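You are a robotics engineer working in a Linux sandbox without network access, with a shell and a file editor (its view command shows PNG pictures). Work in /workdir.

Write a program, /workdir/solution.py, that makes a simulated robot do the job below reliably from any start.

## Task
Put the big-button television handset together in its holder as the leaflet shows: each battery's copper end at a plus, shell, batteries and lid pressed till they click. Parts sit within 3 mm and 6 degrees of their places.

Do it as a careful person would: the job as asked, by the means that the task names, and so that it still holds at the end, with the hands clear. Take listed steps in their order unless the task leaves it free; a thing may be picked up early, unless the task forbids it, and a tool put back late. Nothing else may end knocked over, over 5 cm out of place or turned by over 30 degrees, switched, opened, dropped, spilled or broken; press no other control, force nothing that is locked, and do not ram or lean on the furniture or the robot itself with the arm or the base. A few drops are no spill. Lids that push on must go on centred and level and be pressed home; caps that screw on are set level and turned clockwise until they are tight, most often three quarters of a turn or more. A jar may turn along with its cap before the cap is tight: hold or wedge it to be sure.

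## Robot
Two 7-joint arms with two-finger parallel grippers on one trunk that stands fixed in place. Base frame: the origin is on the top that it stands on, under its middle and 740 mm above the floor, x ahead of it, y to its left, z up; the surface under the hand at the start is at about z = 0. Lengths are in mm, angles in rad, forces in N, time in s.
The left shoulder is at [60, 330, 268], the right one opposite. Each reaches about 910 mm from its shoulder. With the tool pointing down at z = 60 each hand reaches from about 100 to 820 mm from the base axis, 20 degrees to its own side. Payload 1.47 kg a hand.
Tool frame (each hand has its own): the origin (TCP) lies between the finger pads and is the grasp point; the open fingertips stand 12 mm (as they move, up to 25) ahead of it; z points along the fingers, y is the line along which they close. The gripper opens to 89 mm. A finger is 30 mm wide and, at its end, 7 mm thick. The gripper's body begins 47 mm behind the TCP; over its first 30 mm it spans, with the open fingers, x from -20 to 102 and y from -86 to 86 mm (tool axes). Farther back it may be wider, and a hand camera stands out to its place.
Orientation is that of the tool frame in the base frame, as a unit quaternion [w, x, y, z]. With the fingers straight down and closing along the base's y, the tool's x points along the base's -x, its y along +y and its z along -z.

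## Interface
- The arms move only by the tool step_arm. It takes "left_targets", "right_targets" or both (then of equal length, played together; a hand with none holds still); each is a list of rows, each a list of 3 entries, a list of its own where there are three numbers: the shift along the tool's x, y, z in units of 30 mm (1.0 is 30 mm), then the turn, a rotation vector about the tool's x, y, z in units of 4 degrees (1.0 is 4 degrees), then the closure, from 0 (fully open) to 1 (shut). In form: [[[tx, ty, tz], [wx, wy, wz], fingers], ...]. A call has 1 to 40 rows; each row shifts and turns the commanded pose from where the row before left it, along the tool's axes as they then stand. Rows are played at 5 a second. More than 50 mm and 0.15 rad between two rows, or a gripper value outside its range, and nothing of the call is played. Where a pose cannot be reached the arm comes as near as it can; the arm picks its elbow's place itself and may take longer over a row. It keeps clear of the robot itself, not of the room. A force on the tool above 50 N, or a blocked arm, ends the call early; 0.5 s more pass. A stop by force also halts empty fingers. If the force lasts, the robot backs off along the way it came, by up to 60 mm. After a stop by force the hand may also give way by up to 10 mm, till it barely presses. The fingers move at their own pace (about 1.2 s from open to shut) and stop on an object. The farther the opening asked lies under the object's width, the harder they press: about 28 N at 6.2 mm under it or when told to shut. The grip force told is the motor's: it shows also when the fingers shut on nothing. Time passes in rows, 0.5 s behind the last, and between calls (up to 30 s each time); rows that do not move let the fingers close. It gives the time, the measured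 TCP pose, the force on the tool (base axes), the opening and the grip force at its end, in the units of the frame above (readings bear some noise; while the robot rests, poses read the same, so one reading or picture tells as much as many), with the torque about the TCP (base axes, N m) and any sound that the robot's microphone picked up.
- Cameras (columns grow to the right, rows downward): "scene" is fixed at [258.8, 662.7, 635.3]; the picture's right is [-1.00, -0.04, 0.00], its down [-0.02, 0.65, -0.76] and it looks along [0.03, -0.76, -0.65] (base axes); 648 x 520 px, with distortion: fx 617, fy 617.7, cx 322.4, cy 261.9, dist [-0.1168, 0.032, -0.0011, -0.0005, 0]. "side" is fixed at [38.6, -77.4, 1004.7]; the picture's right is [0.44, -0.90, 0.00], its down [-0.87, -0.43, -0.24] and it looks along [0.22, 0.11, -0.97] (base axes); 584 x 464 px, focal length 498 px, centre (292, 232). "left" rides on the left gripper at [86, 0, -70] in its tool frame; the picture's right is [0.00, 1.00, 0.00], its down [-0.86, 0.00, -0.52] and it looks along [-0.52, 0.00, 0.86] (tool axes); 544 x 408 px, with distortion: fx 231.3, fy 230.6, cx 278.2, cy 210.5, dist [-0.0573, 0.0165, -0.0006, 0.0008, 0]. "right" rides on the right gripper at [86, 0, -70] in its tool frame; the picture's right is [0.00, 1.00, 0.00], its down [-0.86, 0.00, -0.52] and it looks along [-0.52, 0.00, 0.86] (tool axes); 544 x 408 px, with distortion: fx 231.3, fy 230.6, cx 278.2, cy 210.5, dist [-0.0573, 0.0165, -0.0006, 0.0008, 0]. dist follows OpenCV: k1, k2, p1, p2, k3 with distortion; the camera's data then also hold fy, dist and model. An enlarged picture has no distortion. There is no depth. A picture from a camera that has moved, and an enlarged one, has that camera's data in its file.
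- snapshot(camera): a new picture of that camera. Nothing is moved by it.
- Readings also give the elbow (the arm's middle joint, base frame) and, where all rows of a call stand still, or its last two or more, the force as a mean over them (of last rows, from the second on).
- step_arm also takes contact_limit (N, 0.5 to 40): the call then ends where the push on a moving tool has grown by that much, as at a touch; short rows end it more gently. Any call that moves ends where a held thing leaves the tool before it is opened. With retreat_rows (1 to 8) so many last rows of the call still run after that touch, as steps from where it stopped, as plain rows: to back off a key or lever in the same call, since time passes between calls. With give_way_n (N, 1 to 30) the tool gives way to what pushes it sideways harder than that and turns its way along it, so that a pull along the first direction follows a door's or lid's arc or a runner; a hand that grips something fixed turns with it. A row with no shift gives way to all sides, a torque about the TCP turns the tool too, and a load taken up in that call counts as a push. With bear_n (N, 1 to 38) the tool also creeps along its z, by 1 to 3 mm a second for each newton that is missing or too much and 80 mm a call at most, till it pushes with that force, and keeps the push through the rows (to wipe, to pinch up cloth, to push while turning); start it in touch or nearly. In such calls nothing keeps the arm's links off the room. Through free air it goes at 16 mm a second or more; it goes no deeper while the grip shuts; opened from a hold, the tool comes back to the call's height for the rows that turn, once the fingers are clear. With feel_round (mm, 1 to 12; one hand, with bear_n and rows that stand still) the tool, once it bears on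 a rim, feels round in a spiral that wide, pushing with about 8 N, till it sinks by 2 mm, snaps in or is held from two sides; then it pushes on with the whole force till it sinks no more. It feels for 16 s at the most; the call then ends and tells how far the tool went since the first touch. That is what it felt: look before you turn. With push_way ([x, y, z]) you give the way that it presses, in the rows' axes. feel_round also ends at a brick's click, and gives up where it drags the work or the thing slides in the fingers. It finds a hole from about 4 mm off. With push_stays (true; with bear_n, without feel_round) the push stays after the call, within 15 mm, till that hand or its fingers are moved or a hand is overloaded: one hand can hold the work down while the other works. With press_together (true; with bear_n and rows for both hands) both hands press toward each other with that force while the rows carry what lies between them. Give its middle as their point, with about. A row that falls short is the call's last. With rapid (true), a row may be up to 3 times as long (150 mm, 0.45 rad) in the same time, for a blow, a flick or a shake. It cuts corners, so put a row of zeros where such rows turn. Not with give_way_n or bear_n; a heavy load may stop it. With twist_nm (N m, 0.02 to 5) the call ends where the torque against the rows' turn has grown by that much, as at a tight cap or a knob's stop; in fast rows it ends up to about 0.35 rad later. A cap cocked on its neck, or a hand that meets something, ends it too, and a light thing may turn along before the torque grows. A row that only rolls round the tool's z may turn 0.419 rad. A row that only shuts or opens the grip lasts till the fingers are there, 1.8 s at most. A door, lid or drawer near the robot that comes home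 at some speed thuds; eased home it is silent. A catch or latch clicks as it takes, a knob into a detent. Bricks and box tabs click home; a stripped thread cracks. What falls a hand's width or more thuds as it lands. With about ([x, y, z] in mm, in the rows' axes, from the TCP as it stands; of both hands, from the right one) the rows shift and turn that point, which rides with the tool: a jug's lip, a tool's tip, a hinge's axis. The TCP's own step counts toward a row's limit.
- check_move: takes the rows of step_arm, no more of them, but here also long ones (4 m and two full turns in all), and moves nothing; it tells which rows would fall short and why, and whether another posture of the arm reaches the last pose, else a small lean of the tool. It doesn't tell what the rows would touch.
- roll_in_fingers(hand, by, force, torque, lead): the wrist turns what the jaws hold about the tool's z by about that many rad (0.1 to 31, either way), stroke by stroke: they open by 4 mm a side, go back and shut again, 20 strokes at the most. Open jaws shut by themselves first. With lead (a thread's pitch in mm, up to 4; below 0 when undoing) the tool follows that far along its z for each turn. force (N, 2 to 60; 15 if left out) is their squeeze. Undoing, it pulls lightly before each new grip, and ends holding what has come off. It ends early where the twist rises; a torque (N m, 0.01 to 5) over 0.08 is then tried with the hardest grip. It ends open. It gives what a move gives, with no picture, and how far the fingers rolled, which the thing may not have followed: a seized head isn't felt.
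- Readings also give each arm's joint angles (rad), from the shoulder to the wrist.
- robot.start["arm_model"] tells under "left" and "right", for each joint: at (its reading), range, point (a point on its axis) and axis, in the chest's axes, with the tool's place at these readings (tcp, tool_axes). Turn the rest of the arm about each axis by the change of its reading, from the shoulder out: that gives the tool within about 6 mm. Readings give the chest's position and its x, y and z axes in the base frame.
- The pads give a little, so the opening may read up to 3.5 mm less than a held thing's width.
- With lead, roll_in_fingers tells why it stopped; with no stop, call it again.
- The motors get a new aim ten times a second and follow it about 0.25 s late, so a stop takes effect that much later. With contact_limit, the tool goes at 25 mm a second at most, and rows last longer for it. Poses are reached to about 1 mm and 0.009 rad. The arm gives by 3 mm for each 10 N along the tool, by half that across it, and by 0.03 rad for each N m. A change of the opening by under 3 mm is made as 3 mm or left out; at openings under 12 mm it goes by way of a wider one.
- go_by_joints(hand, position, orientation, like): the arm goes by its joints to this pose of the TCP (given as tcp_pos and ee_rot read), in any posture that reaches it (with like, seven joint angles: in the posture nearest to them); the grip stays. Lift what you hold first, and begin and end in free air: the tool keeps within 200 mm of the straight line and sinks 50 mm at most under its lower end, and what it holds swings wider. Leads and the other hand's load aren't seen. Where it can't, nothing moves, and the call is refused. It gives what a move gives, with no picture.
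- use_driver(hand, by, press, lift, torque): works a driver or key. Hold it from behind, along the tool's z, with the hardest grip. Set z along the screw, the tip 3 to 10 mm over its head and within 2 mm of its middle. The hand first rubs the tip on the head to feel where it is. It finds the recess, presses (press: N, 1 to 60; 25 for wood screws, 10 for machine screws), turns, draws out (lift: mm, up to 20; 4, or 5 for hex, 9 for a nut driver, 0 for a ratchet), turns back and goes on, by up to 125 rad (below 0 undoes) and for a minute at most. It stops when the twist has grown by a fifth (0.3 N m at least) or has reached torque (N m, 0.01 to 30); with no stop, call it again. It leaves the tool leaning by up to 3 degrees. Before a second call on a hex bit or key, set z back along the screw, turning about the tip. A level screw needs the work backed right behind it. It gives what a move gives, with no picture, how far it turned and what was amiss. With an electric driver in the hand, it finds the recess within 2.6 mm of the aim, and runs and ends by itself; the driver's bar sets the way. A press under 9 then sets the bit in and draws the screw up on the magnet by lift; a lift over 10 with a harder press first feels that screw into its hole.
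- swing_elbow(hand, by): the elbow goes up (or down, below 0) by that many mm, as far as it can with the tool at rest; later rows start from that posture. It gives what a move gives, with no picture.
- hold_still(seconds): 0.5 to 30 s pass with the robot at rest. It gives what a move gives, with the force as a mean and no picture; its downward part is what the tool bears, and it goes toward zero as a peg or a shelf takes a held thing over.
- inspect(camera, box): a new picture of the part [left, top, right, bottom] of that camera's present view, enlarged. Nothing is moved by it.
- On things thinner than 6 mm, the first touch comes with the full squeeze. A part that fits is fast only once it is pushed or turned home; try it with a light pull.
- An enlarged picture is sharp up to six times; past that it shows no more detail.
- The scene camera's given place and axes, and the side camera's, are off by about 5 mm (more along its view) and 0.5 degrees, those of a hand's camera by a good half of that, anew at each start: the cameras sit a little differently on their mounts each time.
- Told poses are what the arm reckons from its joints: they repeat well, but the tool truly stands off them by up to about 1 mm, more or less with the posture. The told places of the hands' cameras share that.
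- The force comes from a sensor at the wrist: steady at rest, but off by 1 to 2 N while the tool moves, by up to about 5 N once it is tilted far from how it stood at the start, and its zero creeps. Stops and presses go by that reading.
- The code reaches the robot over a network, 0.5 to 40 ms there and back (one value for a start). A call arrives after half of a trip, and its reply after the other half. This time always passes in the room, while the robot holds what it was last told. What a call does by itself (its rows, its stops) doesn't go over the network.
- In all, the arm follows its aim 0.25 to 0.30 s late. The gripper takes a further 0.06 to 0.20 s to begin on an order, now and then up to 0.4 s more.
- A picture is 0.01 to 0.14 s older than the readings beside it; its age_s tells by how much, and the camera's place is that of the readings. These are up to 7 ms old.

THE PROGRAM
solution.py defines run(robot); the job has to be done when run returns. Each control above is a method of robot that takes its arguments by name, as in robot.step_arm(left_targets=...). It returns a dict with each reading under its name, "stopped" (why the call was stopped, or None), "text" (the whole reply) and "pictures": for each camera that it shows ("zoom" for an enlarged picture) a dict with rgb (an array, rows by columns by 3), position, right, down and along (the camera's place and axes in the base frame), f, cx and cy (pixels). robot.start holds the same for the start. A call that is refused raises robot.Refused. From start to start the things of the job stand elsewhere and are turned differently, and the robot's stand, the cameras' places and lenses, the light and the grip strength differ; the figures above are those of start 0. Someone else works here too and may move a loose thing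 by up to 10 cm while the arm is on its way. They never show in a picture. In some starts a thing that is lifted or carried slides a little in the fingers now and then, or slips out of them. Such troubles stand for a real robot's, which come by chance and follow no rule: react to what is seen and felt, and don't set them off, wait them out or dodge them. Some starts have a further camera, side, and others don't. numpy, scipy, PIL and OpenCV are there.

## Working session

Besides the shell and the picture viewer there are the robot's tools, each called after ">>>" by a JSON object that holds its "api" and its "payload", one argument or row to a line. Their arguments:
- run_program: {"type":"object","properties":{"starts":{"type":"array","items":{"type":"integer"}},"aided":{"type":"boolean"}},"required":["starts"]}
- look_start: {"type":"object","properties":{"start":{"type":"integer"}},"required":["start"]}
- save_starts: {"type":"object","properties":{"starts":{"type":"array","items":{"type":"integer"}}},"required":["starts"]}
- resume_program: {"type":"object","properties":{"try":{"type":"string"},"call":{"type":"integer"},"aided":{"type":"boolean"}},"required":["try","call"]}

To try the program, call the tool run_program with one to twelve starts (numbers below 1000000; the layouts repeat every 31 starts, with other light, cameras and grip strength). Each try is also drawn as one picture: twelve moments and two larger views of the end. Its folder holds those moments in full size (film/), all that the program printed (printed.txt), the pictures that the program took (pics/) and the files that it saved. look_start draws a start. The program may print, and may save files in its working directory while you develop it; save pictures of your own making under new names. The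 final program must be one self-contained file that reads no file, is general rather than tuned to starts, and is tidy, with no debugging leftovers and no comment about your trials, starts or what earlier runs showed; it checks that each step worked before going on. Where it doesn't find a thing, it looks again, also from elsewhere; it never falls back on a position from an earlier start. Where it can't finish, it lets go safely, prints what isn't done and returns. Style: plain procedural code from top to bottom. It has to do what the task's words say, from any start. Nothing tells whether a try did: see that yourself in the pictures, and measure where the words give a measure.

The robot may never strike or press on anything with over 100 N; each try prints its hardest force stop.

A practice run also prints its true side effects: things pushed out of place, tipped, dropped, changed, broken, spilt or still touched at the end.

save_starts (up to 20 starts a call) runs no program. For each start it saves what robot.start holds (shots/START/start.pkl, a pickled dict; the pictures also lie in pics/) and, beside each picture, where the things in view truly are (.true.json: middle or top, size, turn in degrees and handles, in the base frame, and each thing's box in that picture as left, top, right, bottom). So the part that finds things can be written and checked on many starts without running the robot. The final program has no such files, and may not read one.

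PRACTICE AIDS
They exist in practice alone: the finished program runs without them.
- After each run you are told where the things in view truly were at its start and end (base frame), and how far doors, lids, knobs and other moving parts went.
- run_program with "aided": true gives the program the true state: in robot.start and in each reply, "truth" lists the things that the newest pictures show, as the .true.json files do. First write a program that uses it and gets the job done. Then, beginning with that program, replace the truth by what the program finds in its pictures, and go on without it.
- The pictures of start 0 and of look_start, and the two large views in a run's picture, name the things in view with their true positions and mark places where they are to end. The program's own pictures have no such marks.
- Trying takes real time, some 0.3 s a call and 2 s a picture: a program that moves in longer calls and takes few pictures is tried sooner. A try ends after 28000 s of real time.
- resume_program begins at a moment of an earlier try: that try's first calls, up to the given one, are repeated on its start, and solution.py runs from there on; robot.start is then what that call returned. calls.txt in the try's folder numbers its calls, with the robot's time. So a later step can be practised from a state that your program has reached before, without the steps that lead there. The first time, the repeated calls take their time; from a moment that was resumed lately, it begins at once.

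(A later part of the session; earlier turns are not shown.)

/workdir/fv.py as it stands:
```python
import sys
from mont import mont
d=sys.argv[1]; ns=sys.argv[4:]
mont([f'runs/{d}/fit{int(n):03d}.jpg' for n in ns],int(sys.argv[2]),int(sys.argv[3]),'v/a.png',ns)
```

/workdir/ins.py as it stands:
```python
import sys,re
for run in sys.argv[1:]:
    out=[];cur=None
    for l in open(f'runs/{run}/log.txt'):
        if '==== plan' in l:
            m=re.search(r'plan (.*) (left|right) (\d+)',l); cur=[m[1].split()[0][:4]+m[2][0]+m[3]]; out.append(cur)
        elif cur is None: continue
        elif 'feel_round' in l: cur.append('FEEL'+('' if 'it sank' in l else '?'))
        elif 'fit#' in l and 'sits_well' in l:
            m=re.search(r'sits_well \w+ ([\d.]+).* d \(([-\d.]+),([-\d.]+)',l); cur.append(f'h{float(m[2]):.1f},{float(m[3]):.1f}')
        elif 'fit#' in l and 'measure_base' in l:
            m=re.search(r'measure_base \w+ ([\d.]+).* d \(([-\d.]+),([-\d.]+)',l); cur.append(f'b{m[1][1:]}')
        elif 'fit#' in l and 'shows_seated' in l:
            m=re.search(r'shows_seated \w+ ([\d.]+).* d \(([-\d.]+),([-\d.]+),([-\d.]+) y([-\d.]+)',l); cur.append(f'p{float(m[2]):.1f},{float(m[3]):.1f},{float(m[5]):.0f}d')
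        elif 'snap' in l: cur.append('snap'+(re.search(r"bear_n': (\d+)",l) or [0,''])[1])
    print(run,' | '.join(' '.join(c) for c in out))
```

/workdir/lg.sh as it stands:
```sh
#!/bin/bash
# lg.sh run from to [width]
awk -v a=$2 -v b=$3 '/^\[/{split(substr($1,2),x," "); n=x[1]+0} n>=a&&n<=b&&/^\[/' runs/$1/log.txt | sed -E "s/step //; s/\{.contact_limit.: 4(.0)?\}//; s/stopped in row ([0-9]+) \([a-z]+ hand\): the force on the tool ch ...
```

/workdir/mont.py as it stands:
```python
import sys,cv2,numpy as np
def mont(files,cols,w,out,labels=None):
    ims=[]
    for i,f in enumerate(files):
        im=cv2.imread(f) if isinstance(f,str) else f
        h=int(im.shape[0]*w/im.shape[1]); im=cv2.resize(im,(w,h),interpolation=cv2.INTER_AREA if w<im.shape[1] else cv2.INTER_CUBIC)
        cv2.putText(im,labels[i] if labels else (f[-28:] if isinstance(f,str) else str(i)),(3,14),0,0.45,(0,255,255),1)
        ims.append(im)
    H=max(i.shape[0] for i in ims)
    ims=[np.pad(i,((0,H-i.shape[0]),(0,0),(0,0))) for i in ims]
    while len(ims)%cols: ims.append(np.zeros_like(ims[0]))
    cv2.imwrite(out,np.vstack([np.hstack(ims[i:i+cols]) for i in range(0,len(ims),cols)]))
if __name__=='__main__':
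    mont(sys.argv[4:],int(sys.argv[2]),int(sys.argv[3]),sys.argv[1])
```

>>> {"api": "run_program", "payload": {
  "starts": [18,42,46,47,19,23,27,29]
}}

```text
start 18: the program ran to its end; ended at 442 s after 308 calls; force stops 0; side effects: none; picture: runs/027_start18/film.png
truly, at the start (base frame, mm): round button middle [458.0, 24.0, 8.0], turned 145.0 degrees; rocker button middle [290.0, 85.0, 8.0], turned -89.0 degrees; rocker button middle [378.0, 91.0, 8.0], turned -83.0 degrees; big round button middle [287.0, 13.0, 8.0], turned -101.0 degrees; square button middle [435.0, 76.0, 8.0], turned 51.0 degrees; square button middle [155.0, -41.0, 8.0], turned 2.0 degrees; square button middle [324.0, 100.0, 8.0], turned 63.0 degrees; square button middle [391.0, 9.0, 8.0], turned -107.0 degrees; circuit board middle [452.0, -142.0, 17.0], turned -97.0 degrees; handset back shell middle [157.0, -139.0, 10.0], turned 14.0 degrees; copper-ended battery middle [235.0, -300.0, 13.0], turned 103.0 degrees; copper-ended battery middle [273.0, -418.0, 5.0], turned 104.0 degrees; battery lid middle [330.0, -321.0, 18.0], turned -90.0 degrees; router middle [574.0, -438.0, 80.0], turned -90.0 degrees; video plug middle [407.0, -453.0, 6.0], turned -90.0 degrees; battery rest middle [280.0, -321.0, 9.0], turned -90.0 degrees
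truly, at the end (base frame, mm): round button middle [366.0, -213.0, 19.0], turned 88.0 degrees; rocker button middle [368.0, -180.0, 19.0], turned -90.0 degrees; rocker button middle [343.0, -180.0, 19.0], turned -90.0 degrees; big round button middle [355.0, -142.0, 19.0], turned -89.0 degrees; square button middle [368.0, -110.0, 19.0], turned 0.0 degrees; square button middle [343.0, -109.0, 19.0], turned -1.0 degrees; square button middle [368.0, -82.0, 19.0], turned 0.0 degrees; square button middle [343.0, -82.0, 19.0], turned -91.0 degrees; circuit board middle [355.0, -140.0, 32.0], turned -90.0 degrees; handset back shell middle [355.0, -139.0, 33.0], turned -90.0 degrees; copper-ended battery middle [362.0, -90.0, 37.0], turned 90.0 degrees; copper-ended battery middle [348.0, -91.0, 37.0], turned -89.0 degrees; battery lid middle [355.0, -90.0, 43.0], turned -90.0 degrees; video lead middle [293.0, -505.0, 3.0]; network plug middle [410.0, -623.0, 7.0], turned -90.0 degrees; video plug middle [407.0, -557.0, 6.0], turned -90.0 degrees
248 gras second battery; 268 down second battery; The handset is put together.

start 42: the program ran to its end; ended at 386 s after 291 calls; force stops 0; side effects: none; picture: runs/027_start42/film.png
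truly, at the start (base frame, mm): round button middle [368.0, 218.0, 8.0], turned 91.0 degrees; rocker button middle [240.0, 249.0, 8.0], turned 108.0 degrees; rocker button middle [434.0, 286.0, 8.0], turned 23.0 degrees; big round button middle [267.0, 187.0, 8.0], turned -65.0 degrees; square button middle [439.0, 219.0, 8.0], turned 68.0 degrees; square button middle [333.0, 205.0, 8.0], turned -25.0 degrees; square button middle [207.0, 178.0, 8.0], turned 85.0 degrees; square button middle [351.0, 146.0, 8.0], turned 57.0 degrees; circuit board middle [409.0, 38.0, 17.0], turned -95.0 degrees; handset back shell middle [160.0, 40.0, 10.0], turned -68.0 degrees; copper-ended battery middle [174.0, -127.0, 5.0], turned 167.0 degrees; copper-ended battery middle [290.0, -175.0, 13.0], turned -90.0 degrees; battery lid middle [355.0, -175.0, 18.0], turned -90.0 degrees; handset leaflet middle [572.0, -4.0, 133.0], turned -90.0 degrees; handset front shell middle [305.0, 10.0, 24.0], turned -90.0 degrees; battery rest middle [305.0, -175.0, 9.0], turned -90.0 degrees
truly, at the end (base frame, mm): round button middle [316.0, -63.0, 19.0], turned 90.0 degrees; rocker button middle [318.0, -31.0, 19.0], turned 90.0 degrees; rocker button middle [293.0, -31.0, 19.0], turned 90.0 degrees; big round button middle [305.0, 8.0, 19.0], turned -91.0 degrees; square button middle [318.0, 40.0, 19.0], turned 89.0 degrees; square button middle [292.0, 40.0, 19.0], turned -90.0 degrees; square button middle [318.0, 67.0, 19.0], turned 90.0 degrees; square button middle [292.0, 68.0, 19.0], turned -1.0 degrees; circuit board middle [305.0, 10.0, 32.0], turned -90.0 degrees; handset back shell middle [305.0, 10.0, 33.0], turned -90.0 degrees; copper-ended battery middle [312.0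, 59.0, 37.0], turned 90.0 degrees; copper-ended battery middle [298.0, 59.0, 37.0], turned -90.0 degrees; battery lid middle [305.0, 59.0, 43.0], turned -90.0 degrees; network plug middle [360.0, -473.0, 7.0], turned -90.0 degrees; receiver middle [524.0, -645.0, 45.0], turned -90.0 degrees
The handset is put together.

start 46: the program ran to its end; ended at 359 s after 278 calls; force stops 0; side effects: none; picture: runs/027_start46/film.png
truly, at the start (base frame, mm): round button middle [453.0, 211.0, 8.0], turned -82.0 degrees; rocker button middle [281.0, 255.0, 8.0], turned 1.0 degrees; rocker button middle [408.0, 272.0, 8.0], turned 21.0 degrees; big round button middle [353.0, 216.0, 8.0], turned -88.0 degrees; square button middle [473.0, 305.0, 8.0], turned -155.0 degrees; square button middle [218.0, 141.0, 8.0], turned 144.0 degrees; square button middle [252.0, 183.0, 8.0], turned 11.0 degrees; square button middle [394.0, 216.0, 8.0], turned -154.0 degrees; circuit board middle [460.0, 60.0, 17.0], turned -90.0 degrees; handset back shell middle [171.0, -66.0, 10.0], turned -82.0 degrees; copper-ended battery middle [255.0, -56.0, 5.0], turned -119.0 degrees; copper-ended battery middle [362.0, -188.0, 5.0], turned -88.0 degrees; battery lid middle [426.0, -114.0, 18.0], turned -89.0 degrees; router middle [574.0, -238.0, 80.0], turned -90.0 degrees; handset leaflet middle [601.0, 143.0, 133.0], turned -89.0 degrees; ribbed rest middle [460.0, 60.0, 6.0], turned -90.0 degrees
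truly, at the end (base frame, mm): round button middle [366.0, -13.0, 19.0], turned -90.0 degrees; rocker button middle [342.0, 20.0, 19.0], turned -90.0 degrees; rocker button middle [367.0, 20.0, 19.0], turned -90.0 degrees; big round button middle [355.0, 58.0, 19.0], turned -90.0 degrees; square button middle [367.0, 90.0, 19.0], turned -180.0 degrees; square button middle [342.0, 90.0, 19.0], turned -180.0 degrees; square button middle [367.0, 118.0, 19.0], turned 0.0 degrees; square button middle [342.0, 118.0, 19.0], turned -180.0 degrees; circuit board middle [354.0, 60.0, 32.0], turned -90.0 degrees; handset back shell middle [354.0, 60.0, 33.0], turned -90.0 degrees; copper-ended battery middle [347.0, 109.0, 37.0], turned -90.0 degrees; copper-ended battery middle [362.0, 109.0, 37.0], turned 90.0 degrees; battery lid middle [355.0, 109.0, 43.0], turned -90.0 degrees
The handset is put together.

start 47: the program ran to its end; ended at 420 s after 320 calls; force stops 0; side effects: none; picture: runs/027_start47/film.png
truly, at the start (base frame, mm): round button middle [458.0, 206.0, 8.0], turned -96.0 degrees; rocker button middle [212.0, 255.0, 8.0], turned 118.0 degrees; rocker button middle [449.0, 375.0, 8.0], turned -12.0 degrees; big round button middle [343.0, 259.0, 8.0], turned -73.0 degrees; square button middle [453.0, 285.0, 8.0], turned -159.0 degrees; square button middle [287.0, 237.0, 8.0], turned 150.0 degrees; square button middle [294.0, 275.0, 8.0], turned -137.0 degrees; square button middle [348.0, 203.0, 8.0], turned -72.0 degrees; circuit board middle [460.0, 57.0, 17.0], turned -91.0 degrees; handset back shell middle [214.0, 70.0, 10.0], turned 99.0 degrees; copper-ended battery middle [288.0, -35.0, 5.0], turned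 -99.0 degrees; copper-ended battery middle [331.0, -123.0, 13.0], turned -88.0 degrees; battery lid middle [395.0, -120.0, 18.0], turned -88.0 degrees; handset leaflet middle [607.0, 114.0, 133.0], turned -92.0 degrees; ribbed rest middle [460.0, 57.0, 6.0], turned -91.0 degrees; handset front shell middle [355.0, 60.0, 24.0], turned -90.0 degrees
truly, at the end (base frame, mm): round button middle [366.0, -13.0, 19.0], turned -90.0 degrees; rocker button middle [368.0, 20.0, 19.0], turned 90.0 degrees; rocker button middle [343.0, 20.0, 19.0], turned -90.0 degrees; big round button middle [355.0, 58.0, 19.0], turned -91.0 degrees; square button middle [368.0, 90.0, 19.0], turned 180.0 degrees; square button middle [343.0, 90.0, 19.0], turned 90.0 degrees; square button middle [368.0, 118.0, 19.0], turned 180.0 degrees; square button middle [343.0, 118.0, 19.0], turned -90.0 degrees; circuit board middle [356.0, 60.0, 32.0], turned -90.0 degrees; handset back shell middle [355.0, 60.0, 33.0], turned -90.0 degrees; copper-ended battery middle [348.0, 109.0, 37.0], turned -90.0 degrees; copper-ended battery middle [362.0, 109.0, 37.0], turned 90.0 degrees; battery lid middle [355.0, 109.0, 43.0], turned -90.0 degrees
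79 down first rocker; 209 sits circuit board; 215 down circuit board; The handset is put together.

start 19: the program ran to its end; ended at 404 s after 321 calls; force stops 0; side effects: none; picture: runs/027_start19/film.png
truly, at the start (base frame, mm): round button middle [388.0, 195.0, 8.0], turned -53.0 degrees; rocker button middle [150.0, 103.0, 8.0], turned 3.0 degrees; rocker button middle [389.0, 262.0, 8.0], turned -43.0 degrees; big round button middle [247.0, 79.0, 8.0], turned 121.0 degrees; square button middle [483.0, 163.0, 8.0], turned -81.0 degrees; square button middle [270.0, 159.0, 8.0], turned -160.0 degrees; square button middle [430.0, 144.0, 8.0], turned 132.0 degrees; square button middle [358.0, 114.0, 8.0], turned -68.0 degrees; circuit board middle [463.0, 11.0, 17.0], turned -96.0 degrees; handset back shell middle [175.0, -55.0, 10.0], turned 29.0 degrees; copper-ended battery middle [397.0, -307.0, 5.0], turned -39.0 degrees; copper-ended battery middle [232.0, -218.0, 13.0], turned -87.0 degrees; battery lid middle [297.0, -215.0, 18.0], turned -87.0 degrees; handset front shell middle [355.0, -40.0, 24.0], turned -90.0 degrees; handset leaflet middle [617.0, -36.0, 133.0], turned -90.0 degrees; router middle [574.0, -338.0, 80.0], turned -90.0 degrees
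truly, at the end (base frame, mm): round button middle [366.0, -112.0, 19.0], turned -91.0 degrees; rocker button middle [368.0, -79.0, 19.0], turned -90.0 degrees; rocker button middle [343.0, -79.0, 19.0], turned -90.0 degrees; big round button middle [355.0, -41.0, 19.0], turned 91.0 degrees; square button middle [368.0, -9.0, 19.0], turned -90.0 degrees; square button middle [343.0, -9.0, 19.0], turned -180.0 degrees; square button middle [368.0, 19.0, 19.0], turned 91.0 degrees; square button middle [343.0, 19.0, 19.0], turned -90.0 degrees; circuit board middle [355.0, -39.0, 32.0], turned -90.0 degrees; handset back shell middle [356.0, -39.0, 33.0], turned -90.0 degrees; copper-ended battery middle [363.0, 10.0, 37.0], turned 90.0 degrees; copper-ended battery middle [348.0, 10.0, 37.0], turned -90.0 degrees; battery lid middle [356.0, 10.0, 44.0], turned -90.0 degrees; network plug middle [410.0, -523.0, 7.0], turned -90.0 degrees; video lead middle [294.0, -405.0, 3.0]
278 go held thing l; 282 down battery lid; 284 show battery lid; 301 down battery lid; The handset is put together.

start 23: the program ran to its end; ended at 365 s after 293 calls; force stops 0; side effects: none; picture: runs/027_start23/film.png
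truly, at the start (base frame, mm): round button middle [513.0, -188.0, 8.0], turned 78.0 degrees; rocker button middle [305.0, -398.0, 8.0], turned 174.0 degrees; rocker button middle [488.0, -109.0, 8.0], turned -38.0 degrees; big round button middle [373.0, -303.0, 8.0], turned -65.0 degrees; square button middle [355.0, -161.0, 8.0], turned 94.0 degrees; square button middle [361.0, -357.0, 8.0], turned -175.0 degrees; square button middle [318.0, -312.0, 8.0], turned -2.0 degrees; square button middle [446.0, -181.0, 8.0], turned -32.0 degrees; circuit board middle [651.0, -276.0, 17.0], turned -47.0 degrees; handset back shell middle [420.0, -479.0, 10.0], turned -156.0 degrees; copper-ended battery middle [560.0, -654.0, 5.0], turned 128.0 degrees; copper-ended battery middle [745.0, -541.0, 5.0], turned 141.0 degrees; battery lid middle [717.0, -445.0, 18.0], turned -49.0 degrees; handset front shell middle [562.0, -343.0, 24.0], turned -45.0 degrees; handset leaflet middle [767.0, -189.0, 133.0], turned -44.0 degrees; battery rest middle [679.0, -478.0, 9.0], turned -49.0 degrees
truly, at the end (base frame, mm): round button middle [622.0, -387.0, 19.0], turned 61.0 degrees; rocker button middle [600.0, -362.0, 19.0], turned 136.0 degrees; rocker button middle [582.0, -380.0, 19.0], turned -44.0 degrees; big round button middle [564.0, -344.0, 19.0], turned -43.0 degrees; square button middle [550.0, -313.0, 19.0], turned 45.0 degrees; square button middle [533.0, -330.0, 19.0], turned -135.0 degrees; square button middle [531.0, -293.0, 19.0], turned -45.0 degrees; square button middle [513.0, -310.0, 19.0], turned -45.0 degrees; circuit board middle [563.0, -342.0, 32.0], turned -45.0 degrees; handset back shell middle [563.0, -343.0, 33.0], turned -45.0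 degrees; copper-ended battery middle [533.0, -303.0, 37.0], turned 135.0 degrees; copper-ended battery middle [523.0, -313.0, 37.0], turned -45.0 degrees; battery lid middle [528.0, -308.0, 43.0], turned -45.0 degrees
53 show round; 70 down round; The handset is put together.

start 27: the program ran to its end; ended at 348 s after 277 calls; force stops 0; side effects: none; picture: runs/027_start27/film.png
truly, at the start (base frame, mm): round button middle [441.0, 128.0, 8.0], turned -25.0 degrees; rocker button middle [144.0, 117.0, 8.0], turned -87.0 degrees; rocker button middle [395.0, 112.0, 8.0], turned 55.0 degrees; big round button middle [340.0, 110.0, 8.0], turned -72.0 degrees; square button middle [380.0, 201.0, 8.0], turned 133.0 degrees; square button middle [240.0, 107.0, 8.0], turned 15.0 degrees; square button middle [241.0, 177.0, 8.0], turned 25.0 degrees; square button middle [445.0, 84.0, 8.0], turned 108.0 degrees; circuit board middle [459.0, -57.0, 17.0], turned -89.0 degrees; handset back shell middle [173.0, -47.0, 10.0], turned -149.0 degrees; copper-ended battery middle [247.0, -154.0, 5.0], turned 37.0 degrees; copper-ended battery middle [446.0, -285.0, 5.0], turned 178.0 degrees; battery lid middle [359.0, -220.0, 18.0], turned -91.0 degrees; handset front shell middle [355.0, -40.0, 24.0], turned -90.0 degrees; ribbed rest middle [459.0, -57.0, 6.0], turned -89.0 degrees; battery rest middle [309.0, -219.0, 9.0], turned -91.0 degrees
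truly, at the end (base frame, mm): round button middle [366.0, -112.0, 19.0], turned -2.0 degrees; rocker button middle [342.0, -79.0, 19.0], turned -90.0 degrees; rocker button middle [367.0, -79.0, 19.0], turned 89.0 degrees; big round button middle [355.0, -41.0, 19.0], turned -90.0 degrees; square button middle [367.0, -9.0, 19.0], turned 90.0 degrees; square button middle [342.0, -10.0, 19.0], turned 0.0 degrees; square button middle [367.0, 19.0, 19.0], turned 0.0 degrees; square button middle [342.0, 19.0, 19.0], turned 90.0 degrees; circuit board middle [355.0, -39.0, 32.0], turned -90.0 degrees; handset back shell middle [355.0, -39.0, 33.0], turned -90.0 degrees; copper-ended battery middle [348.0, 10.0, 37.0], turned -90.0 degrees; copper-ended battery middle [362.0, 10.0, 37.0], turned 91.0 degrees; battery lid middle [355.0, 10.0, 43.0], turned -90.0 degrees; network plug middle [410.0, -523.0, 7.0], turned -90.0 degrees; video lead middle [294.0, -405.0, 3.0]
The handset is put together.

start 29: the program ran to its end; ended at 385 s after 305 calls; force stops 0; side effects: none; picture: runs/027_start29/film.png
truly, at the start (base frame, mm): round button middle [430.0, 124.0, 8.0], turned -33.0 degrees; rocker button middle [287.0, 82.0, 8.0], turned -76.0 degrees; rocker button middle [477.0, 178.0, 8.0], turned 1.0 degrees; big round button middle [189.0, 12.0, 8.0], turned -100.0 degrees; square button middle [407.0, 192.0, 8.0], turned 162.0 degrees; square button middle [220.0, 64.0, 8.0], turned 163.0 degrees; square button middle [270.0, 156.0, 8.0], turned 133.0 degrees; square button middle [352.0, 147.0, 8.0], turned 32.0 degrees; circuit board middle [447.0, -15.0, 17.0], turned -92.0 degrees; handset back shell middle [171.0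, -130.0, 10.0], turned -77.0 degrees; copper-ended battery middle [340.0, -240.0, 13.0], turned 169.0 degrees; copper-ended battery middle [233.0, -306.0, 5.0], turned 169.0 degrees; battery lid middle [438.0, -202.0, 18.0], turned -88.0 degrees; handset front shell middle [355.0, -40.0, 24.0], turned -90.0 degrees; battery rest middle [388.0, -204.0, 9.0], turned -88.0 degrees; ribbed rest middle [447.0, -15.0, 6.0], turned -92.0 degrees
truly, at the end (base frame, mm): round button middle [366.0, -113.0, 19.0], turned -91.0 degrees; rocker button middle [367.0, -80.0, 19.0], turned -90.0 degrees; rocker button middle [342.0, -80.0, 19.0], turned -90.0 degrees; big round button middle [355.0, -42.0, 19.0], turned -90.0 degrees; square button middle [368.0, -10.0, 19.0], turned 180.0 degrees; square button middle [342.0, -10.0, 19.0], turned 180.0 degrees; square button middle [368.0, 18.0, 19.0], turned 90.0 degrees; square button middle [343.0, 18.0, 19.0], turned 0.0 degrees; circuit board middle [355.0, -39.0, 32.0], turned -90.0 degrees; handset back shell middle [355.0, -39.0, 33.0], turned -90.0 degrees; copper-ended battery middle [348.0, 10.0, 37.0], turned -91.0 degrees; copper-ended battery middle [363.0, 10.0, 37.0], turned 90.0 degrees; battery lid middle [355.0, 10.0, 43.0], turned -90.0 degrees; network plug middle [410.0, -523.0, 7.0], turned -90.0 degrees; video lead middle [294.0, -405.0, 3.0]
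227 sits first battery; 233 down first battery; 265 down second battery; The handset is put together.
```

```bash
cd /workdir; ./lg.sh 027_start23 38 90 150; grep "ROUND" runs/027_start23/log.txt | tail -3;  grep -h mount runs/027_*/log.txt; python ins.py 027_start18 027_start23 027_start29 027_start47
```

```text
[38 30s] fit#27 identify ROUND 0.89 (-144.61,75.07,-0.16 y-147.26 t-0.0,-0.0) d (0.14,0.14,0.00 y39.55 t-0.0,-0.0)
[39 30s] fit#28 identify ROCKER 0.88 (-217.90,112.95,-0.15 y-173.00 t0.0,-0.0) d (2.59,0.38,0.01 y2.80 t0.0,-0.0)
[40 30s] fit#29 identify BOARD 0.97 (14.89,109.97,11.79 y-1.67 t-0.0,-0.0) d (-0.40,0.16,-0.05 y-179.81 t-0.0,-0.0)
[41 30s] ==== plan round button right 90 (0, 0, 0) (-144.61,75.07,-0.16 y-147.26 t-0.0,-0.0)
[42 34s] r go/hover 8 (-145.15,75.10,69.14 y-57.32 t0.2,-0.0) F [ 0.1 -0.1 0. ] o 27.6 J-0.0,0.3,0.3 
[43 34s] fit#30 locate ROUND 0.91 (-144.34,74.88,-0.12 y-146.24 t-0.0,-0.0) d (-0.12,0.30,0.03 y1.03 t0.0,-0.0)
[44 37s] r creep/grasp 13 (-144.09,75.17,34.44 y-56.27 t0.2,0.1) F [-0.1 -0.1 0.1] o 21.6 J-0.0,0.4,0.3 
[45 38s] r set_opening/holding/gras 1 (-144.02,75.10,34.44 y-56.27 t0.2,0.1) F [ 0. -0.2 0.1] o 8.1 J-0.0,0.4,0.3 
[46 42s] r go/put_in 14 (73.51,11.39,56.54 y-89.70 t-0.2,0.2) F [-0.1 0. 0.2] o 8.1 J-0.2,0.5,0.1 
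[47 42s] fit#31 sits_well ROUND 0.70 (73.13,11.36,21.98 y-179.70 t-0.2,0.2) d (0.48,-0.30,0.00 y0.00 t-0.0,0.0)
[48 42s] fit#32 measure_base shell 0.50 (-0.12,0.04,-0.00 y-0.02 t0.0,0.0) d (-0.12,0.04,-0.00 y-0.02 t0.0,0.0)
[49 43s] r creep/lower_in 5 (73.65,11.67,50.24 y-89.70 t-0.2,0.2) F [ 0.3 -0.5 2.3] o 8.1 J-0.2,0.6,0.1 
[50 44s] r set_opening/let_go/put_i 1 (73.29,11.60,49.04 y-90.21 t-0.1,0.1) F [ 0. -0.3 0.1] o 15.6 J-0.2,0.6,0.1 
[51 46s] r slide/lift/let_go 4 (72.80,11.53,79.24 y-90.21 t-0.0,0.1) F [-0.1 -0.1 -0.1] o 15.6 J-0.2,0.5,0.1 
[52 47s] r go/hover 2 (72.80,11.81,80.34 y-90.21 t-0.0,0.1) F [-0.1 -0.1 -0.1] o 31.6 J-0.2,0.5,0.1 
[53 47s] fit#33 shows_seated ROUND 0.33 (71.57,11.55,10.98 y179.98 t0.0,0.0) d (1.31,-0.54,-0.02 y0.00 t0.0,0.0)
[53 47s] !!!! FAILED shows_seated round button
[55 48s] r go/look_down 4 (72.80,-7.56,161.74 y-89.95 t0.2,-0.2) F [-0.2 -0.1 0.2] o 88.8 J-0.2,0.3,0.1 
[57 48s] fit#34 identify* ROUND 0.79 (73.60,11.76,13.94 y85.53 t14.3,-9.8) d (4.70,-2.00,14.10 y-4.34 t14.3,-9.8)
[59 55s] r go/look_down 14 (93.52,8.07,101.64 y-4.48 t-15.0,0.1) F [ 0. -0.1 -0.2] o 88.8 J-0.3,0.4,0.3 
[60 55s] fit#35 identify* ROUND 0.89 (73.35,12.06,13.83 y85.81 t14.3,-10.2) d (0.25,0.29,-0.13 y0.35 t0.1,-0.3)
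[61 55s] ==== plan round button right 180 (0, 11, 0) TRAIL (73.35,12.06,13.83 y85.81 t14.3,-10.2)
[62 64s] r go/hover 17 (66.08,14.43,83.84 y-94.30 t14.6,10.2) F [ 0. -0.4 -0.2] o 28.3 J-0.2,0.4,0.2 
[63 67s] r creep/grasp 14 (67.07,14.71,48.24 y-94.30 t14.6,10.2) F [0.1 0.1 1. ] o 22.4 J-0.2,0.4,0.1 
[64 68s] r set_opening/holding/gras 1 (67.14,14.64,47.34 y-94.13 t14.0,10.1) F [ 0.1 -0.7 0.1] o 8.1 J-0.2,0.4,0.1 
[65 70s] r set_opening/holding/set_ 1 (67.14,14.78,47.34 y-94.14 t14.1,10.2) F [ 0. -0.5 0. ] o 8.1 J-0.2,0.4,0.1 
[66 73s] r go/set_down 12 (-58.84,-79.16,48.14 y-94.02 t0.3,-0.0) F [ 0.1 -0.1 -0.1] o 8.1 J-0.2,0.1,0.1 
[67 74s] r set_opening/holding/set_ 1 (-58.76,-79.09,48.34 y-94.02 t0.2,0.1) F [ 0.2 0. -0.1] o 8.1 J-0.2,0.1,0.1 
[68 76s] r creep/set_down 11 (-59.12,-79.02,36.34 y-94.02 t0.3,-0.0) F [-0.1 0. 0.8] o 8.1 J-0.2,0.2,0.1 TOUCH 9
[69 77s] r set_opening/let_go/set_d 1 (-59.12,-79.02,36.24 y-94.02 t0.3,-0.0) F [ 0.1 -0.1 0. ] o 16.8 J-0.2,0.2,0.1 
[70 78s] r slide/lift/let_go 4 (-59.33,-79.52,66.04 y-94.02 t0.3,-0.0) F [ 0.3 -0.2 0. ] o 16.8 J-0.2,0.1,0.1 
[71 78s] ==== plan round button right 180 (0, 0, 0) (-59.93,-90.05,0.00 y85.81 t0.0,0.0)
[72 80s] r go/hover 4 (-59.96,-89.91,69.94 y-94.49 t-0.3,-0.1) F [ 0. -0.2 0.1] o 27.6 J-0.2,0.1,0.1 
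[73 80s] fit#36 locate ROUND 0.90 (-61.37,-90.57,-0.14 y85.89 t0.0,-0.0) d (-0.63,1.41,-0.14 y0.09 t0.0,-0.0)
[74 83s] r creep/grasp 13 (-61.52,-90.34,34.94 y-94.02 t-0.2,-0.1) F [ 0. -0.1 0. ] o 21.6 J-0.2,0.1,0.1 
[75 84s] r set_opening/holding/gras 1 (-61.52,-90.34,34.94 y-94.02 t-0.2,-0.1) F [ 0.1 -0.1 0. ] o 7.5 J-0.2,0.1,0.1 
[76 87s] r go/put_in 12 (73.01,10.75,57.24 y-90.16 t-0.0,0.1) F [ 0. -0.1 0.1] o 7.5 J-0.2,0.5,0.1 
[77 87s] fit#37 sits_well ROUND 0.73 (72.74,10.73,22.15 y89.83 t-0.0,-0.1) d (0.09,0.34,-0.01 y-0.00 t0.0,-0.0)
[78 87s] fit#38 measure_base shell 0.45 (-0.64,0.16,-0.00 y-0.08 t-0.0,0.0) d (-0.52,0.12,-0.00 y-0.06 t-0.0,0.0)
[79 89s] r creep/lower_in 5 (72.66,11.25,49.04 y-90.31 t-0.0,0.1) F [-0.1 -0.2 -0.1] o 7.5 J-0.2,0.5,0.1 
[80 90s] r set_opening/let_go/put_i 1 (72.59,11.18,49.04 y-90.31 t-0.0,0.1) F [ 0. -0.2 -0.1] o 15.6 J-0.2,0.5,0.1 
[81 91s] r slide/lift/let_go 4 (72.52,10.68,79.24 y-90.31 t-0.1,0.2) F [-0.1 -0.2 0. ] o 15.6 J-0.2,0.5,0.1 
[82 92s] r go/hover 2 (72.66,10.68,81.24 y-90.31 t-0.1,0.2) F [ 0. -0.3 0. ] o 31.6 J-0.2,0.5,0.1 
[83 92s] fit#39 shows_seated ROUND 0.93 (72.88,11.01,10.98 y89.69 t-0.1,-0.0) d (-0.04,-0.50,-0.02 y-0.22 t-0.1,-0.0)
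[84 92s] ==== plan first rocker right 180 (0, 0, 0) (-142.59,-220.52,-0.16 y39.02 t-0.0,0.0)
[85 95s] r go/hover 9 (-142.37,-221.32,70.04 y-140.83 t-0.2,-0.1) F [ 0.1 -0.3 -0.1] o 27.6 J-0.3,-0.4,0.0 
[86 95s] fit#40 locate ROCKER 0.85 (-142.99,-220.94,-0.12 y39.33 t-0.0,-0.0) d (-0.58,-0.07,0.04 y0.31 t-0.0,-0.0)
[87 98s] r creep/grasp 13 (-142.79,-221.46,34.94 y-140.83 t-0.2,-0.1) F [ 0. -0.3 0. ] o 21.6 J-0.3,-0.3,0.0 
[88 100s] r set_opening/holding/gras 1 (-142.72,-221.39,34.94 y-140.83 t-0.2,-0.1) F [ 0.1 -0.3 0.1] o 7.5 J-0.3,-0.3,0.0 
[89 104s] r go/put_in 17 (38.93,13.01,57.54 y-179.65 t0.4,-0.2) F [-0.1 0. 0. ] o 7.5 J-0.1,0.5,0.1 
[90 104s] fit#41 sits_well ROCKER 0.77 (37.82,13.35,22.48 y0.37 t0.4,0.2) d (-1.68,0.24,0.01 y0.01 t0.0,-0.0)
[77 87s] fit#37 sits_well ROUND 0.73 (72.74,10.73,22.15 y89.83 t-0.0,-0.1) d (0.09,0.34,-0.01 y-0.00 t0.0,-0.0)
[83 92s] fit#39 shows_seated ROUND 0.93 (72.88,11.01,10.98 y89.69 t-0.1,-0.0) d (-0.04,-0.50,-0.02 y-0.22 t-0.1,-0.0)
[178 207s] fit#68 shows_seated ROUND 0.87 (72.85,10.38,10.97 y89.57 t-0.0,-0.1) d (-0.40,-0.60,-0.02 y-0.28 t-0.0,-0.1)
[17 21s] mount [ 1.21  1.06 -2.78] [-0.17  0.25  0.08] 0.9975 bench (354.10,-140.21,-0.10 y-89.93 t0.0,0.0)
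[34 43s] mount [1.76 0.54 6.49] [ 0.29  0.07 -0.38] 1.006 bench (354.51,-139.82,0.14 y-89.65 t0.0,0.0)
[18 18s] mount [ 0.   -0.23 -8.99] [ 0.13 -0.02 -0.17] 0.9962 bench (355.03,-40.37,-0.24 y-90.03 t0.0,0.0)
[32 38s] mount [ 2.61 -1.45  0.07] [ 0.03 -0.13  0.2 ] 1.0007 bench (355.22,-38.94,0.04 y-89.89 t0.0,0.0)
[18 23s] mount [ 1.75 -1.3   5.02] [ 0.11 -0.14  0.25] 0.9978 bench (562.78,-342.96,0.16 y-45.02 t0.0,0.0)
[18 17s] mount [-2.03 -3.05  4.1 ] [-0.12 -0.01 -0.05] 0.9985 bench (354.98,-40.21,0.20 y-90.01 t0.0,0.0)
[32 36s] mount [1.7  0.58 7.01] [-0.08  0.2  -0.29] 1.0007 bench (354.70,-39.91,0.18 y-89.91 t0.0,0.0)
[18 18s] mount [0.25 1.3  1.33] [0.02 0.02 0.05] 0.9989 bench (354.29,-39.61,-0.02 y-90.09 t0.0,0.0)
[32 37s] mount [-0.68 -1.34 -0.42] [-0.03 -0.23 -0.05] 1.0014 bench (354.41,-40.32,0.04 y-89.81 t0.0,0.0)
[18 24s] mount [ 0.97 -3.17 -2.88] [ 0.21 -0.4  -0.02] 1.0004 bench (305.43,9.79,0.02 y-90.08 t0.0,0.0)
[32 44s] mount [0.13 0.73 3.86] [ 0.22  0.04 -0.22] 0.9982 bench (305.32,10.51,0.08 y-90.06 t0.0,0.0)
[17 20s] mount [ 1.86  0.89 -1.07] [-0.21  0.03 -0.34] 1.0 bench (354.36,59.34,-0.05 y-90.06 t0.0,0.0)
[31 41s] mount [ 1.58 -1.87  1.52] [-0.02 -0.25  0.18] 1.0003 bench (355.32,60.32,0.09 y-90.11 t0.0,0.0)
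[17 19s] mount [ 0.63 -1.46  3.63] [ 0.25 -0.18 -0.22] 0.9998 bench (355.80,59.81,0.13 y-90.16 t0.0,0.0)
[31 40s] mount [-1.22  2.25  1.99] [-0.   -0.22  0.15] 1.0012 bench (354.19,59.38,-0.02 y-90.14 t0.0,0.0)
027_start18 rounr90 h0.3,0.3 b.71 p0.0,0.0,0d | firsr180 h-0.3,0.2 b.77 p0.1,0.2,0d | secor180 h-0.3,0.2 b.82 p-0.3,-0.4,0d | bigr90 h-0.0,-0.2 b.78 p-0.4,-0.2,1d | oranr180 h0.5,0.0 b.91 FEEL p-0.6,-0.4,-0d | greer270 h-0.2,-0.8 b.91 p-0.3,0.1,-0d | yellr270 h-0.5,0.8 b.83 FEEL p0.4,-0.3,-1d | bluer180 h-0.5,0.3 b.80 FEEL p-0.1,1.6,0d p0.8,1.0,-0d p0.7,1.0,0d p0.4,0.8,0d p0.7,-0.7,1d p0.2,0.6,0d p-1.1,0.4,-0d p-0.7,0.2,0d p0.1,1.2,0d | circr0 b.73 h-0.1,-0.0 p-0.1,0.5,0d | backr0 b.44 h0.6,-0.1 FEEL? p1.0,-0.2,1d snap22 | firsr0 b.98 h0.9,-0.2 p-0.5,0.3,1d snap12 | secor90 b.89 | secor180 | secor180 b.98 h-0.2,0.1 p0.0,0.4,-0d snap12 | battr180 b.00 h0.3,-0.1 FEEL? p-1.7,0.9,0d snap12
027_start23 rounr90 h0.5,-0.3 b.50 p1.3,-0.5,0d | rounr180 | rounr180 h0.1,0.3 b.45 p-0.0,-0.5,-0d | firsr180 h-1.7,0.2 b.65 p0.4,-0.5,0d | secor0 h0.3,-0.3 b.62 FEEL p0.2,0.6,-1d | bigr90 h0.2,1.4 b.56 p0.2,-0.4,-1d | oranr180 h-0.8,0.6 b.54 p0.2,-0.3,0d | greer180 h-0.1,-0.3 b.65 p0.5,0.2,0d | yellr90 h0.1,0.5 b.73 p-0.2,-0.0,1d | bluer90 h0.4,0.1 b.69 p0.2,0.4,0d p-0.4,-0.6,-0d p0.8,-0.2,-1d p-0.3,0.1,-0d p0.1,-1.1,-1d p0.7,-0.1,-0d p0.5,-0.8,-0d p-1.0,-0.2,1d p-0.6,-0.1,0d | circr0 b.82 h0.5,0.4 p0.4,0.4,-0d | backr0 b.46 h0.4,0.3 p0.5,0.3,0d snap22 | firsr0 b.98 h-1.1,0.4 p-0.3,1.4,-0d snap12 | secor0 b.98 h0.6,-0.0 p-1.0,-0.1,0d snap12 | battr0 b.88 h-0.3,-0.3 p0.9,-0.9,-0d snap12
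027_start29 rounr90 h-0.5,0.3 b.76 p-0.3,-0.5,-0d | firsr90 h-0.0,0.8 b.86 p-0.6,-0.0,-0d | secor270 h0.1,-0.0 b.88 p0.1,0.1,0d | bigr180 h-0.0,-0.2 b.90 p-0.3,-0.6,-0d | oranr180 h-0.9,0.1 b.82 p-0.0,-0.5,0d | greer0 h0.7,0.1 b.87 p-0.0,-0.6,1d | yellr180 h-0.1,-0.3 b.77 p-0.1,-0.3,-0d | bluer180 h-0.9,-0.0 b.83 p-0.2,-0.3,1d p-0.4,0.4,-0d p-0.9,0.0,-0d p0.9,0.0,0d p-0.7,-0.5,0d p-0.6,-0.4,0d p0.6,-0.2,0d p-0.7,-0.6,0d p-0.8,-0.2,2d | circr270 b.84 h0.3,-0.1 p0.1,-0.4,-0d | backr0 b.46 h-0.4,0.1 p-0.4,-0.1,-0d snap22 | firsr90 b.89 h0.2,-2.1 | firsr0 b.96 h1.0,0.3 p0.1,0.4,-1d snap12 | secor180 b.97 | secor180 b.98 h-0.5,-0.2 p0.1,0.3,0d snap12 | battr180 b.98 h-0.1,-0.0 FEEL p-0.6,0.8,-0d snap12
027_start47 rounl0 h0.2,0.6 b.76 p0.2,0.5,0d | firsl0 | firsl0 h-0.2,0.1 b.82 p-0.6,0.5,0d | secol270 h-0.1,0.4 b.81 p-0.1,-0.3,0d | bigl180 h0.9,-0.1 b.69 FEEL p-0.4,-1.7,-1d | oranl270 h0.2,0.1 b.87 p0.4,-0.0,-1d | greel270 h0.2,0.6 b.76 p0.1,0.1,-0d | yelll270 h0.1,0.3 b.84 p0.3,-0.1,-0d | bluel270 h-0.0,0.1 b.80 p0.0,-0.3,-0d p-0.0,0.1,-0d p-0.2,-0.2,0d p0.5,-0.2,-1d p-0.2,-0.5,-1d p0.2,-0.5,-1d p0.3,-0.1,0d p0.2,-0.3,-0d p0.1,-0.1,0d | circl90 b.90 h0.2,-0.4 | circl180 b.89 h-0.3,-0.4 p0.4,-0.4,0d | backl0 b.55 h-0.0,-0.5 p1.0,0.3,-0d snap22 | firsl180 b.89 h-0.2,-0.8 p0.5,-0.8,1d snap12 | secol90 b.88 h-0.7,-0.1 p-0.3,-0.5,-1d snap12 | battl0 b.93 h-0.3,0.1 FEEL? p1.8,0.8,-0d snap12
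```

```bash
cd /workdir; rm -f v/a.png; grep -n "fit#6[89]\|fit#7[0-9]" runs/027_start23/log.txt | cut -c1-120 | head -14; python fv.py 027_start23 3 600 39 68 33
```

```text
175:[178 207s] fit#68 shows_seated ROUND 0.87 (72.85,10.38,10.97 y89.57 t-0.0,-0.1) d (-0.40,-0.60,-0.02 y-0.28 t-0.0,-0
176:[179 207s] fit#69 shows_seated ROCKER 0.83 (40.04,12.12,10.92 y-0.67 t0.0,-0.0) d (0.78,-0.25,-0.07 y-0.52 t0.0,-0.0
177:[180 207s] fit#70 shows_seated ROCKER 0.84 (39.53,-12.69,10.92 y179.51 t-0.0,0.0) d (-0.34,0.05,-0.06 y-0.34 t-0.0,0
178:[181 207s] fit#71 shows_seated BIG 0.85 (2.28,0.03,10.82 y88.79 t0.1,-0.0) d (0.07,-1.05,-0.17 y-1.05 t0.1,-0.0)
179:[182 207s] fit#72 shows_seated SQUARE 0.90 (-30.08,12.46,10.96 y-0.38 t-0.0,-0.0) d (0.65,-0.09,-0.02 y-0.23 t-0.0,-
180:[183 207s] fit#73 shows_seated SQUARE 0.85 (-30.02,-11.98,10.94 y89.66 t-0.0,-0.0) d (0.47,-0.78,-0.04 y-0.19 t-0.0,
181:[184 207s] fit#74 shows_seated SQUARE 0.85 (-57.70,12.86,10.96 y-179.47 t0.0,0.0) d (-1.03,-0.24,-0.03 y0.68 t0.0,0.
182:[185 207s] fit#75 shows_seated SQUARE 0.86 (-58.19,-12.33,10.94 y-179.94 t-0.0,0.0) d (-0.61,-0.05,-0.05 y0.21 t-0.0
185:[189 211s] fit#76 measure_base shell 0.82 (-0.70,-0.06,-0.03 y-0.21 t-0.0,0.0) d (0.07,-0.03,-0.01 y-0.06 t-0.0,0.0)
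187:[192 213s] fit#77 locate BOARD 0.81 (14.12,109.67,11.73 y-1.69 t-0.0,0.0) d (-0.77,-0.33,-0.06 y-0.01 t-0.0,0.0)
192:[198 221s] fit#78 sits_well BOARD 0.83 (0.22,-0.64,37.76 y-0.44 t0.2,0.2) d (0.54,0.38,0.02 y0.08 t0.1,0.0)
197:[204 227s] fit#79 shows_seated BOARD 0.94 (-0.32,0.30,26.93 y-0.40 t-0.1,-0.0) d (0.38,0.36,-0.04 y-0.18 t-0.1,-0.0)
```

View /workdir/v/a.png

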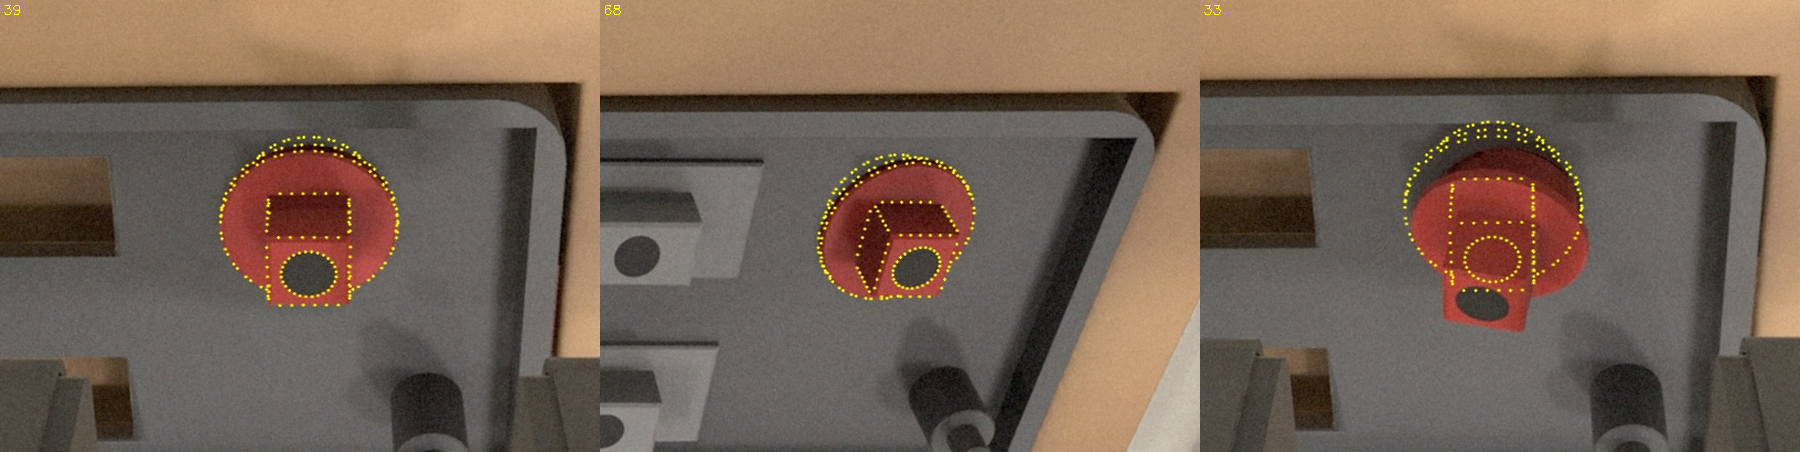

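```bash
cd /workdir; ls runs/027_start23 | grep -v "^fit\|^state"; ls runs/027_start23/film | head -20; ./lg.sh 027_start23 186 300 130 | grep -v "fit#\|set_opening\|hover\|slide"
```

```text
calls.txt
film
film.png
log.txt
pics
plus.jpg
printed.txt
solution.py
00_0s.png
01_25s.png
02_52s.png
03_73s.png
04_95s.png
05_120s.png
06_150s.png
07_181s.png
08_224s.png
09_264s.png
10_329s.png
11_365s.png
[186 207s] ==== plan circuit board right 0 (0, 0, 0) (14.89,109.97,11.79 y-1.67 t-0.0,-0.0)
[193 216s] r creep/grasp 14 (12.66,109.80,40.14 y-1.75 t0.1,-0.0) F [-0.2 -0.4 -0.3] o 29.6 J-0.2,0.7,0.3 
[195 219s] swin r straighten/go/put_in 0 (12.87,109.31,40.24 y-1.75 t0.1,-0.0) F [-0.1 -0.5 -0.2] o 16.0 J0.0,0.6,0.1 {'hand': 'ri
[196 221s] r go/put_in 9 (-1.87,-1.08,66.14 y-0.52 t-0.1,0.2) F [-0.3 -0.3 -0.5] o 16.0 J-0.1,0.3,0.1 
[199 224s] r creep/lower_in 7 (-2.58,0.05,55.34 y-0.37 t-0.0,0.0) F [-0.1 -0.3 0.1] o 16.0 J-0.1,0.4,0.1 
[205 227s] ==== plan back shell right 0 (0, 0, 0) (-4.47,-196.70,-0.19 y-111.24 t-0.1,-0.0)
[212 235s] r creep/grasp 13 (-4.70,-197.58,28.74 y-111.33 t0.1,0.1) F [ 0. -0.3 -0.2] o 69.9 J-0.2,0.1,-0.2 
[214 242s] r go/put_in 19 (-1.80,-0.30,70.74 y-0.16 t0.3,0.2) F [-0.3 -0.2 -0.7] o 56.0 J-0.1,0.3,0.1 
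[217 244s] r creep/lower_in 10 (-0.95,0.12,53.04 y-0.26 t0.0,-0.0) F [ 0.4 -0.7 0.4] o 56.0 J-0.1,0.4,0.1 
[224 251s] r go/press_home 2 (0.11,0.34,79.44 y-0.26 t0.0,-0.0) F [-0.1 -0.3 -0.2] o 0.0 J-0.1,0.3,0.1 
[225 253s] r creep/press_home 8 (-0.45,0.90,68.14 y-0.26 t-0.1,0.0) F [ 0.1 -0.4 0.6] o 0.0 J-0.1,0.3,0.1 TOUCH 8
[226 256s] r bear/press_home 8 (0.61,1.96,67.64 y-0.26 t-0.2,0.1) F [-4.3 -0.8 12.7] o 0.0 J-0.1,0.3,0.1 {'bear_n': 12} 
[227 258s] r bear/press_home 8 (0.46,1.54,66.54 y-0.26 t-0.2,0.1) F [-9.4 -0.6 21.2] o 0.0 J-0.1,0.3,0.1 {'bear_n': 22} {'heard': 
[230 263s] r go/look_down 17 (-49.51,-57.95,92.04 y-90.03 t15.0,0.0) F [-0.2 -0.1 -0.3] o 88.8 J-0.1,0.0,0.0 
[231 263s] plus 0.3018503
[231 263s] plus -0.41367716
[232 263s] ==== plan first battery right 0 (0, 0, 0) (271.32,-11.12,5.10 y-174.44 t-0.0,0.0)
[237 277s] r creep/grasp 14 (269.95,-10.75,27.84 y-174.39 t0.1,-0.0) F [-0.3 -0.4 -0.1] o 17.6 J-0.2,1.2,-0.4 
[239 284s] r go/put_in 27 (-51.01,-7.11,76.74 y-0.27 t0.1,0.1) F [-0.1 -0.2 -0.3] o 10.0 J-0.1,0.2,0.1 
[241 285s] r creep/lower_in 4 (-50.23,-7.18,70.24 y0.10 t0.0,0.1) F [-0.2 -0.3 -0.3] o 10.0 J-0.1,0.2,0.1 
[247 291s] r go/press_home 2 (-50.23,-6.33,78.54 y-0.12 t0.0,0.1) F [-0.2 -0.4 -0.1] o 0.0 J-0.1,0.2,0.1 
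[248 293s] r creep/press_home 8 (-49.88,-5.97,65.74 y-0.12 t0.0,0.1) F [-0.1 -0.3 0.5] o 0.0 J-0.1,0.2,0.1 
[249 295s] r bear/press_home 8 (-49.31,-5.41,65.14 y-0.12 t-0.1,0.1) F [-4.8 0.3 12.2] o 0.0 J-0.1,0.2,0.1 {'bear_n': 12} {'heard'
[252 301s] r go/look_down 16 (-0.12,-170.22,250.44 y-90.25 t14.8,-0.3) F [-0.1 -0.5 -0.2] o 88.8 J-0.4,-0.3,-0.1 
[255 301s] ==== plan second battery right 0 (0, 0, 0) (219.66,-222.17,5.09 y172.28 t0.0,0.0)
[260 311s] r creep/grasp 14 (218.89,-221.27,27.04 y172.81 t0.3,-0.2) F [-0.1 -0.4 -0.2] o 17.6 J-0.7,0.7,0.1 
[262 317s] r go/put_in 20 (-49.74,7.74,74.54 y179.99 t0.1,-0.0) F [ 0. -0.4 -0.2] o 10.4 J-0.2,0.3,0.3 
[264 318s] r creep/lower_in 4 (-49.74,7.46,68.44 y179.88 t0.1,-0.0) F [ 0.2 -0.4 -0.2] o 10.4 J-0.2,0.3,0.3 
[270 324s] r go/press_home 2 (-48.19,7.74,77.84 y-179.54 t-0.1,0.1) F [ 0.1 -0.5 -0.1] o 0.0 J-0.2,0.3,0.3 
[271 326s] r creep/press_home 8 (-48.19,8.17,65.74 y179.89 t-0.2,0.2) F [-0.1 -0.5 0.4] o 0.0 J-0.3,0.3,0.3 TOUCH 8
[272 329s] r bear/press_home 8 (-48.05,8.59,65.24 y179.99 t0.0,0.1) F [-4.1 -0.2 10.2] o 0.0 J-0.3,0.3,0.3 {'bear_n': 12} {'heard'
[274 330s] ==== plan battery lid right 0 (0, 0, 0) (183.06,37.23,17.64 y176.06 t-0.0,0.0)
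[279 337s] r creep/grasp 13 (181.26,38.15,40.34 y176.35 t0.2,0.2) F [-0.2 -0.2 -0.2] o 58.8 J-0.3,0.9,0.2 
[281 342s] r go/put_in 14 (-49.60,1.38,77.44 y179.84 t0.1,-0.1) F [-0.2 -0.7 -0.2] o 44.9 J-0.3,0.2,0.3 
[283 344s] r creep/lower_in 7 (-49.03,0.53,67.34 y179.84 t0.2,-0.3) F [-0.2 -0.4 0.1] o 44.9 J-0.3,0.3,0.3 TOUCH 7
[289 351s] r go/press_home 2 (-49.60,1.66,82.14 y179.73 t-0.0,-0.1) F [-0.1 -0.3 -0.1] o 0.0 J-0.3,0.2,0.3 
[290 353s] r creep/press_home 8 (-49.46,1.24,72.24 y179.73 t-0.0,-0.1) F [-0.4 -0.2 0.7] o 0.0 J-0.3,0.3,0.3 TOUCH 8
[291 355s] r bear/press_home 8 (-49.46,1.52,70.84 y179.74 t-0.0,-0.0) F [-6. -0.6 11.2] o 0.0 J-0.3,0.3,0.3 {'bear_n': 12} {'heard
[293 365s] r go/park 40 (-549.51,-25.94,298.14 y90.05 t-0.1,-0.0) F [-0.1 -0.3 -0.4] o 0.0 J0.9,-0.4,0.3 
```

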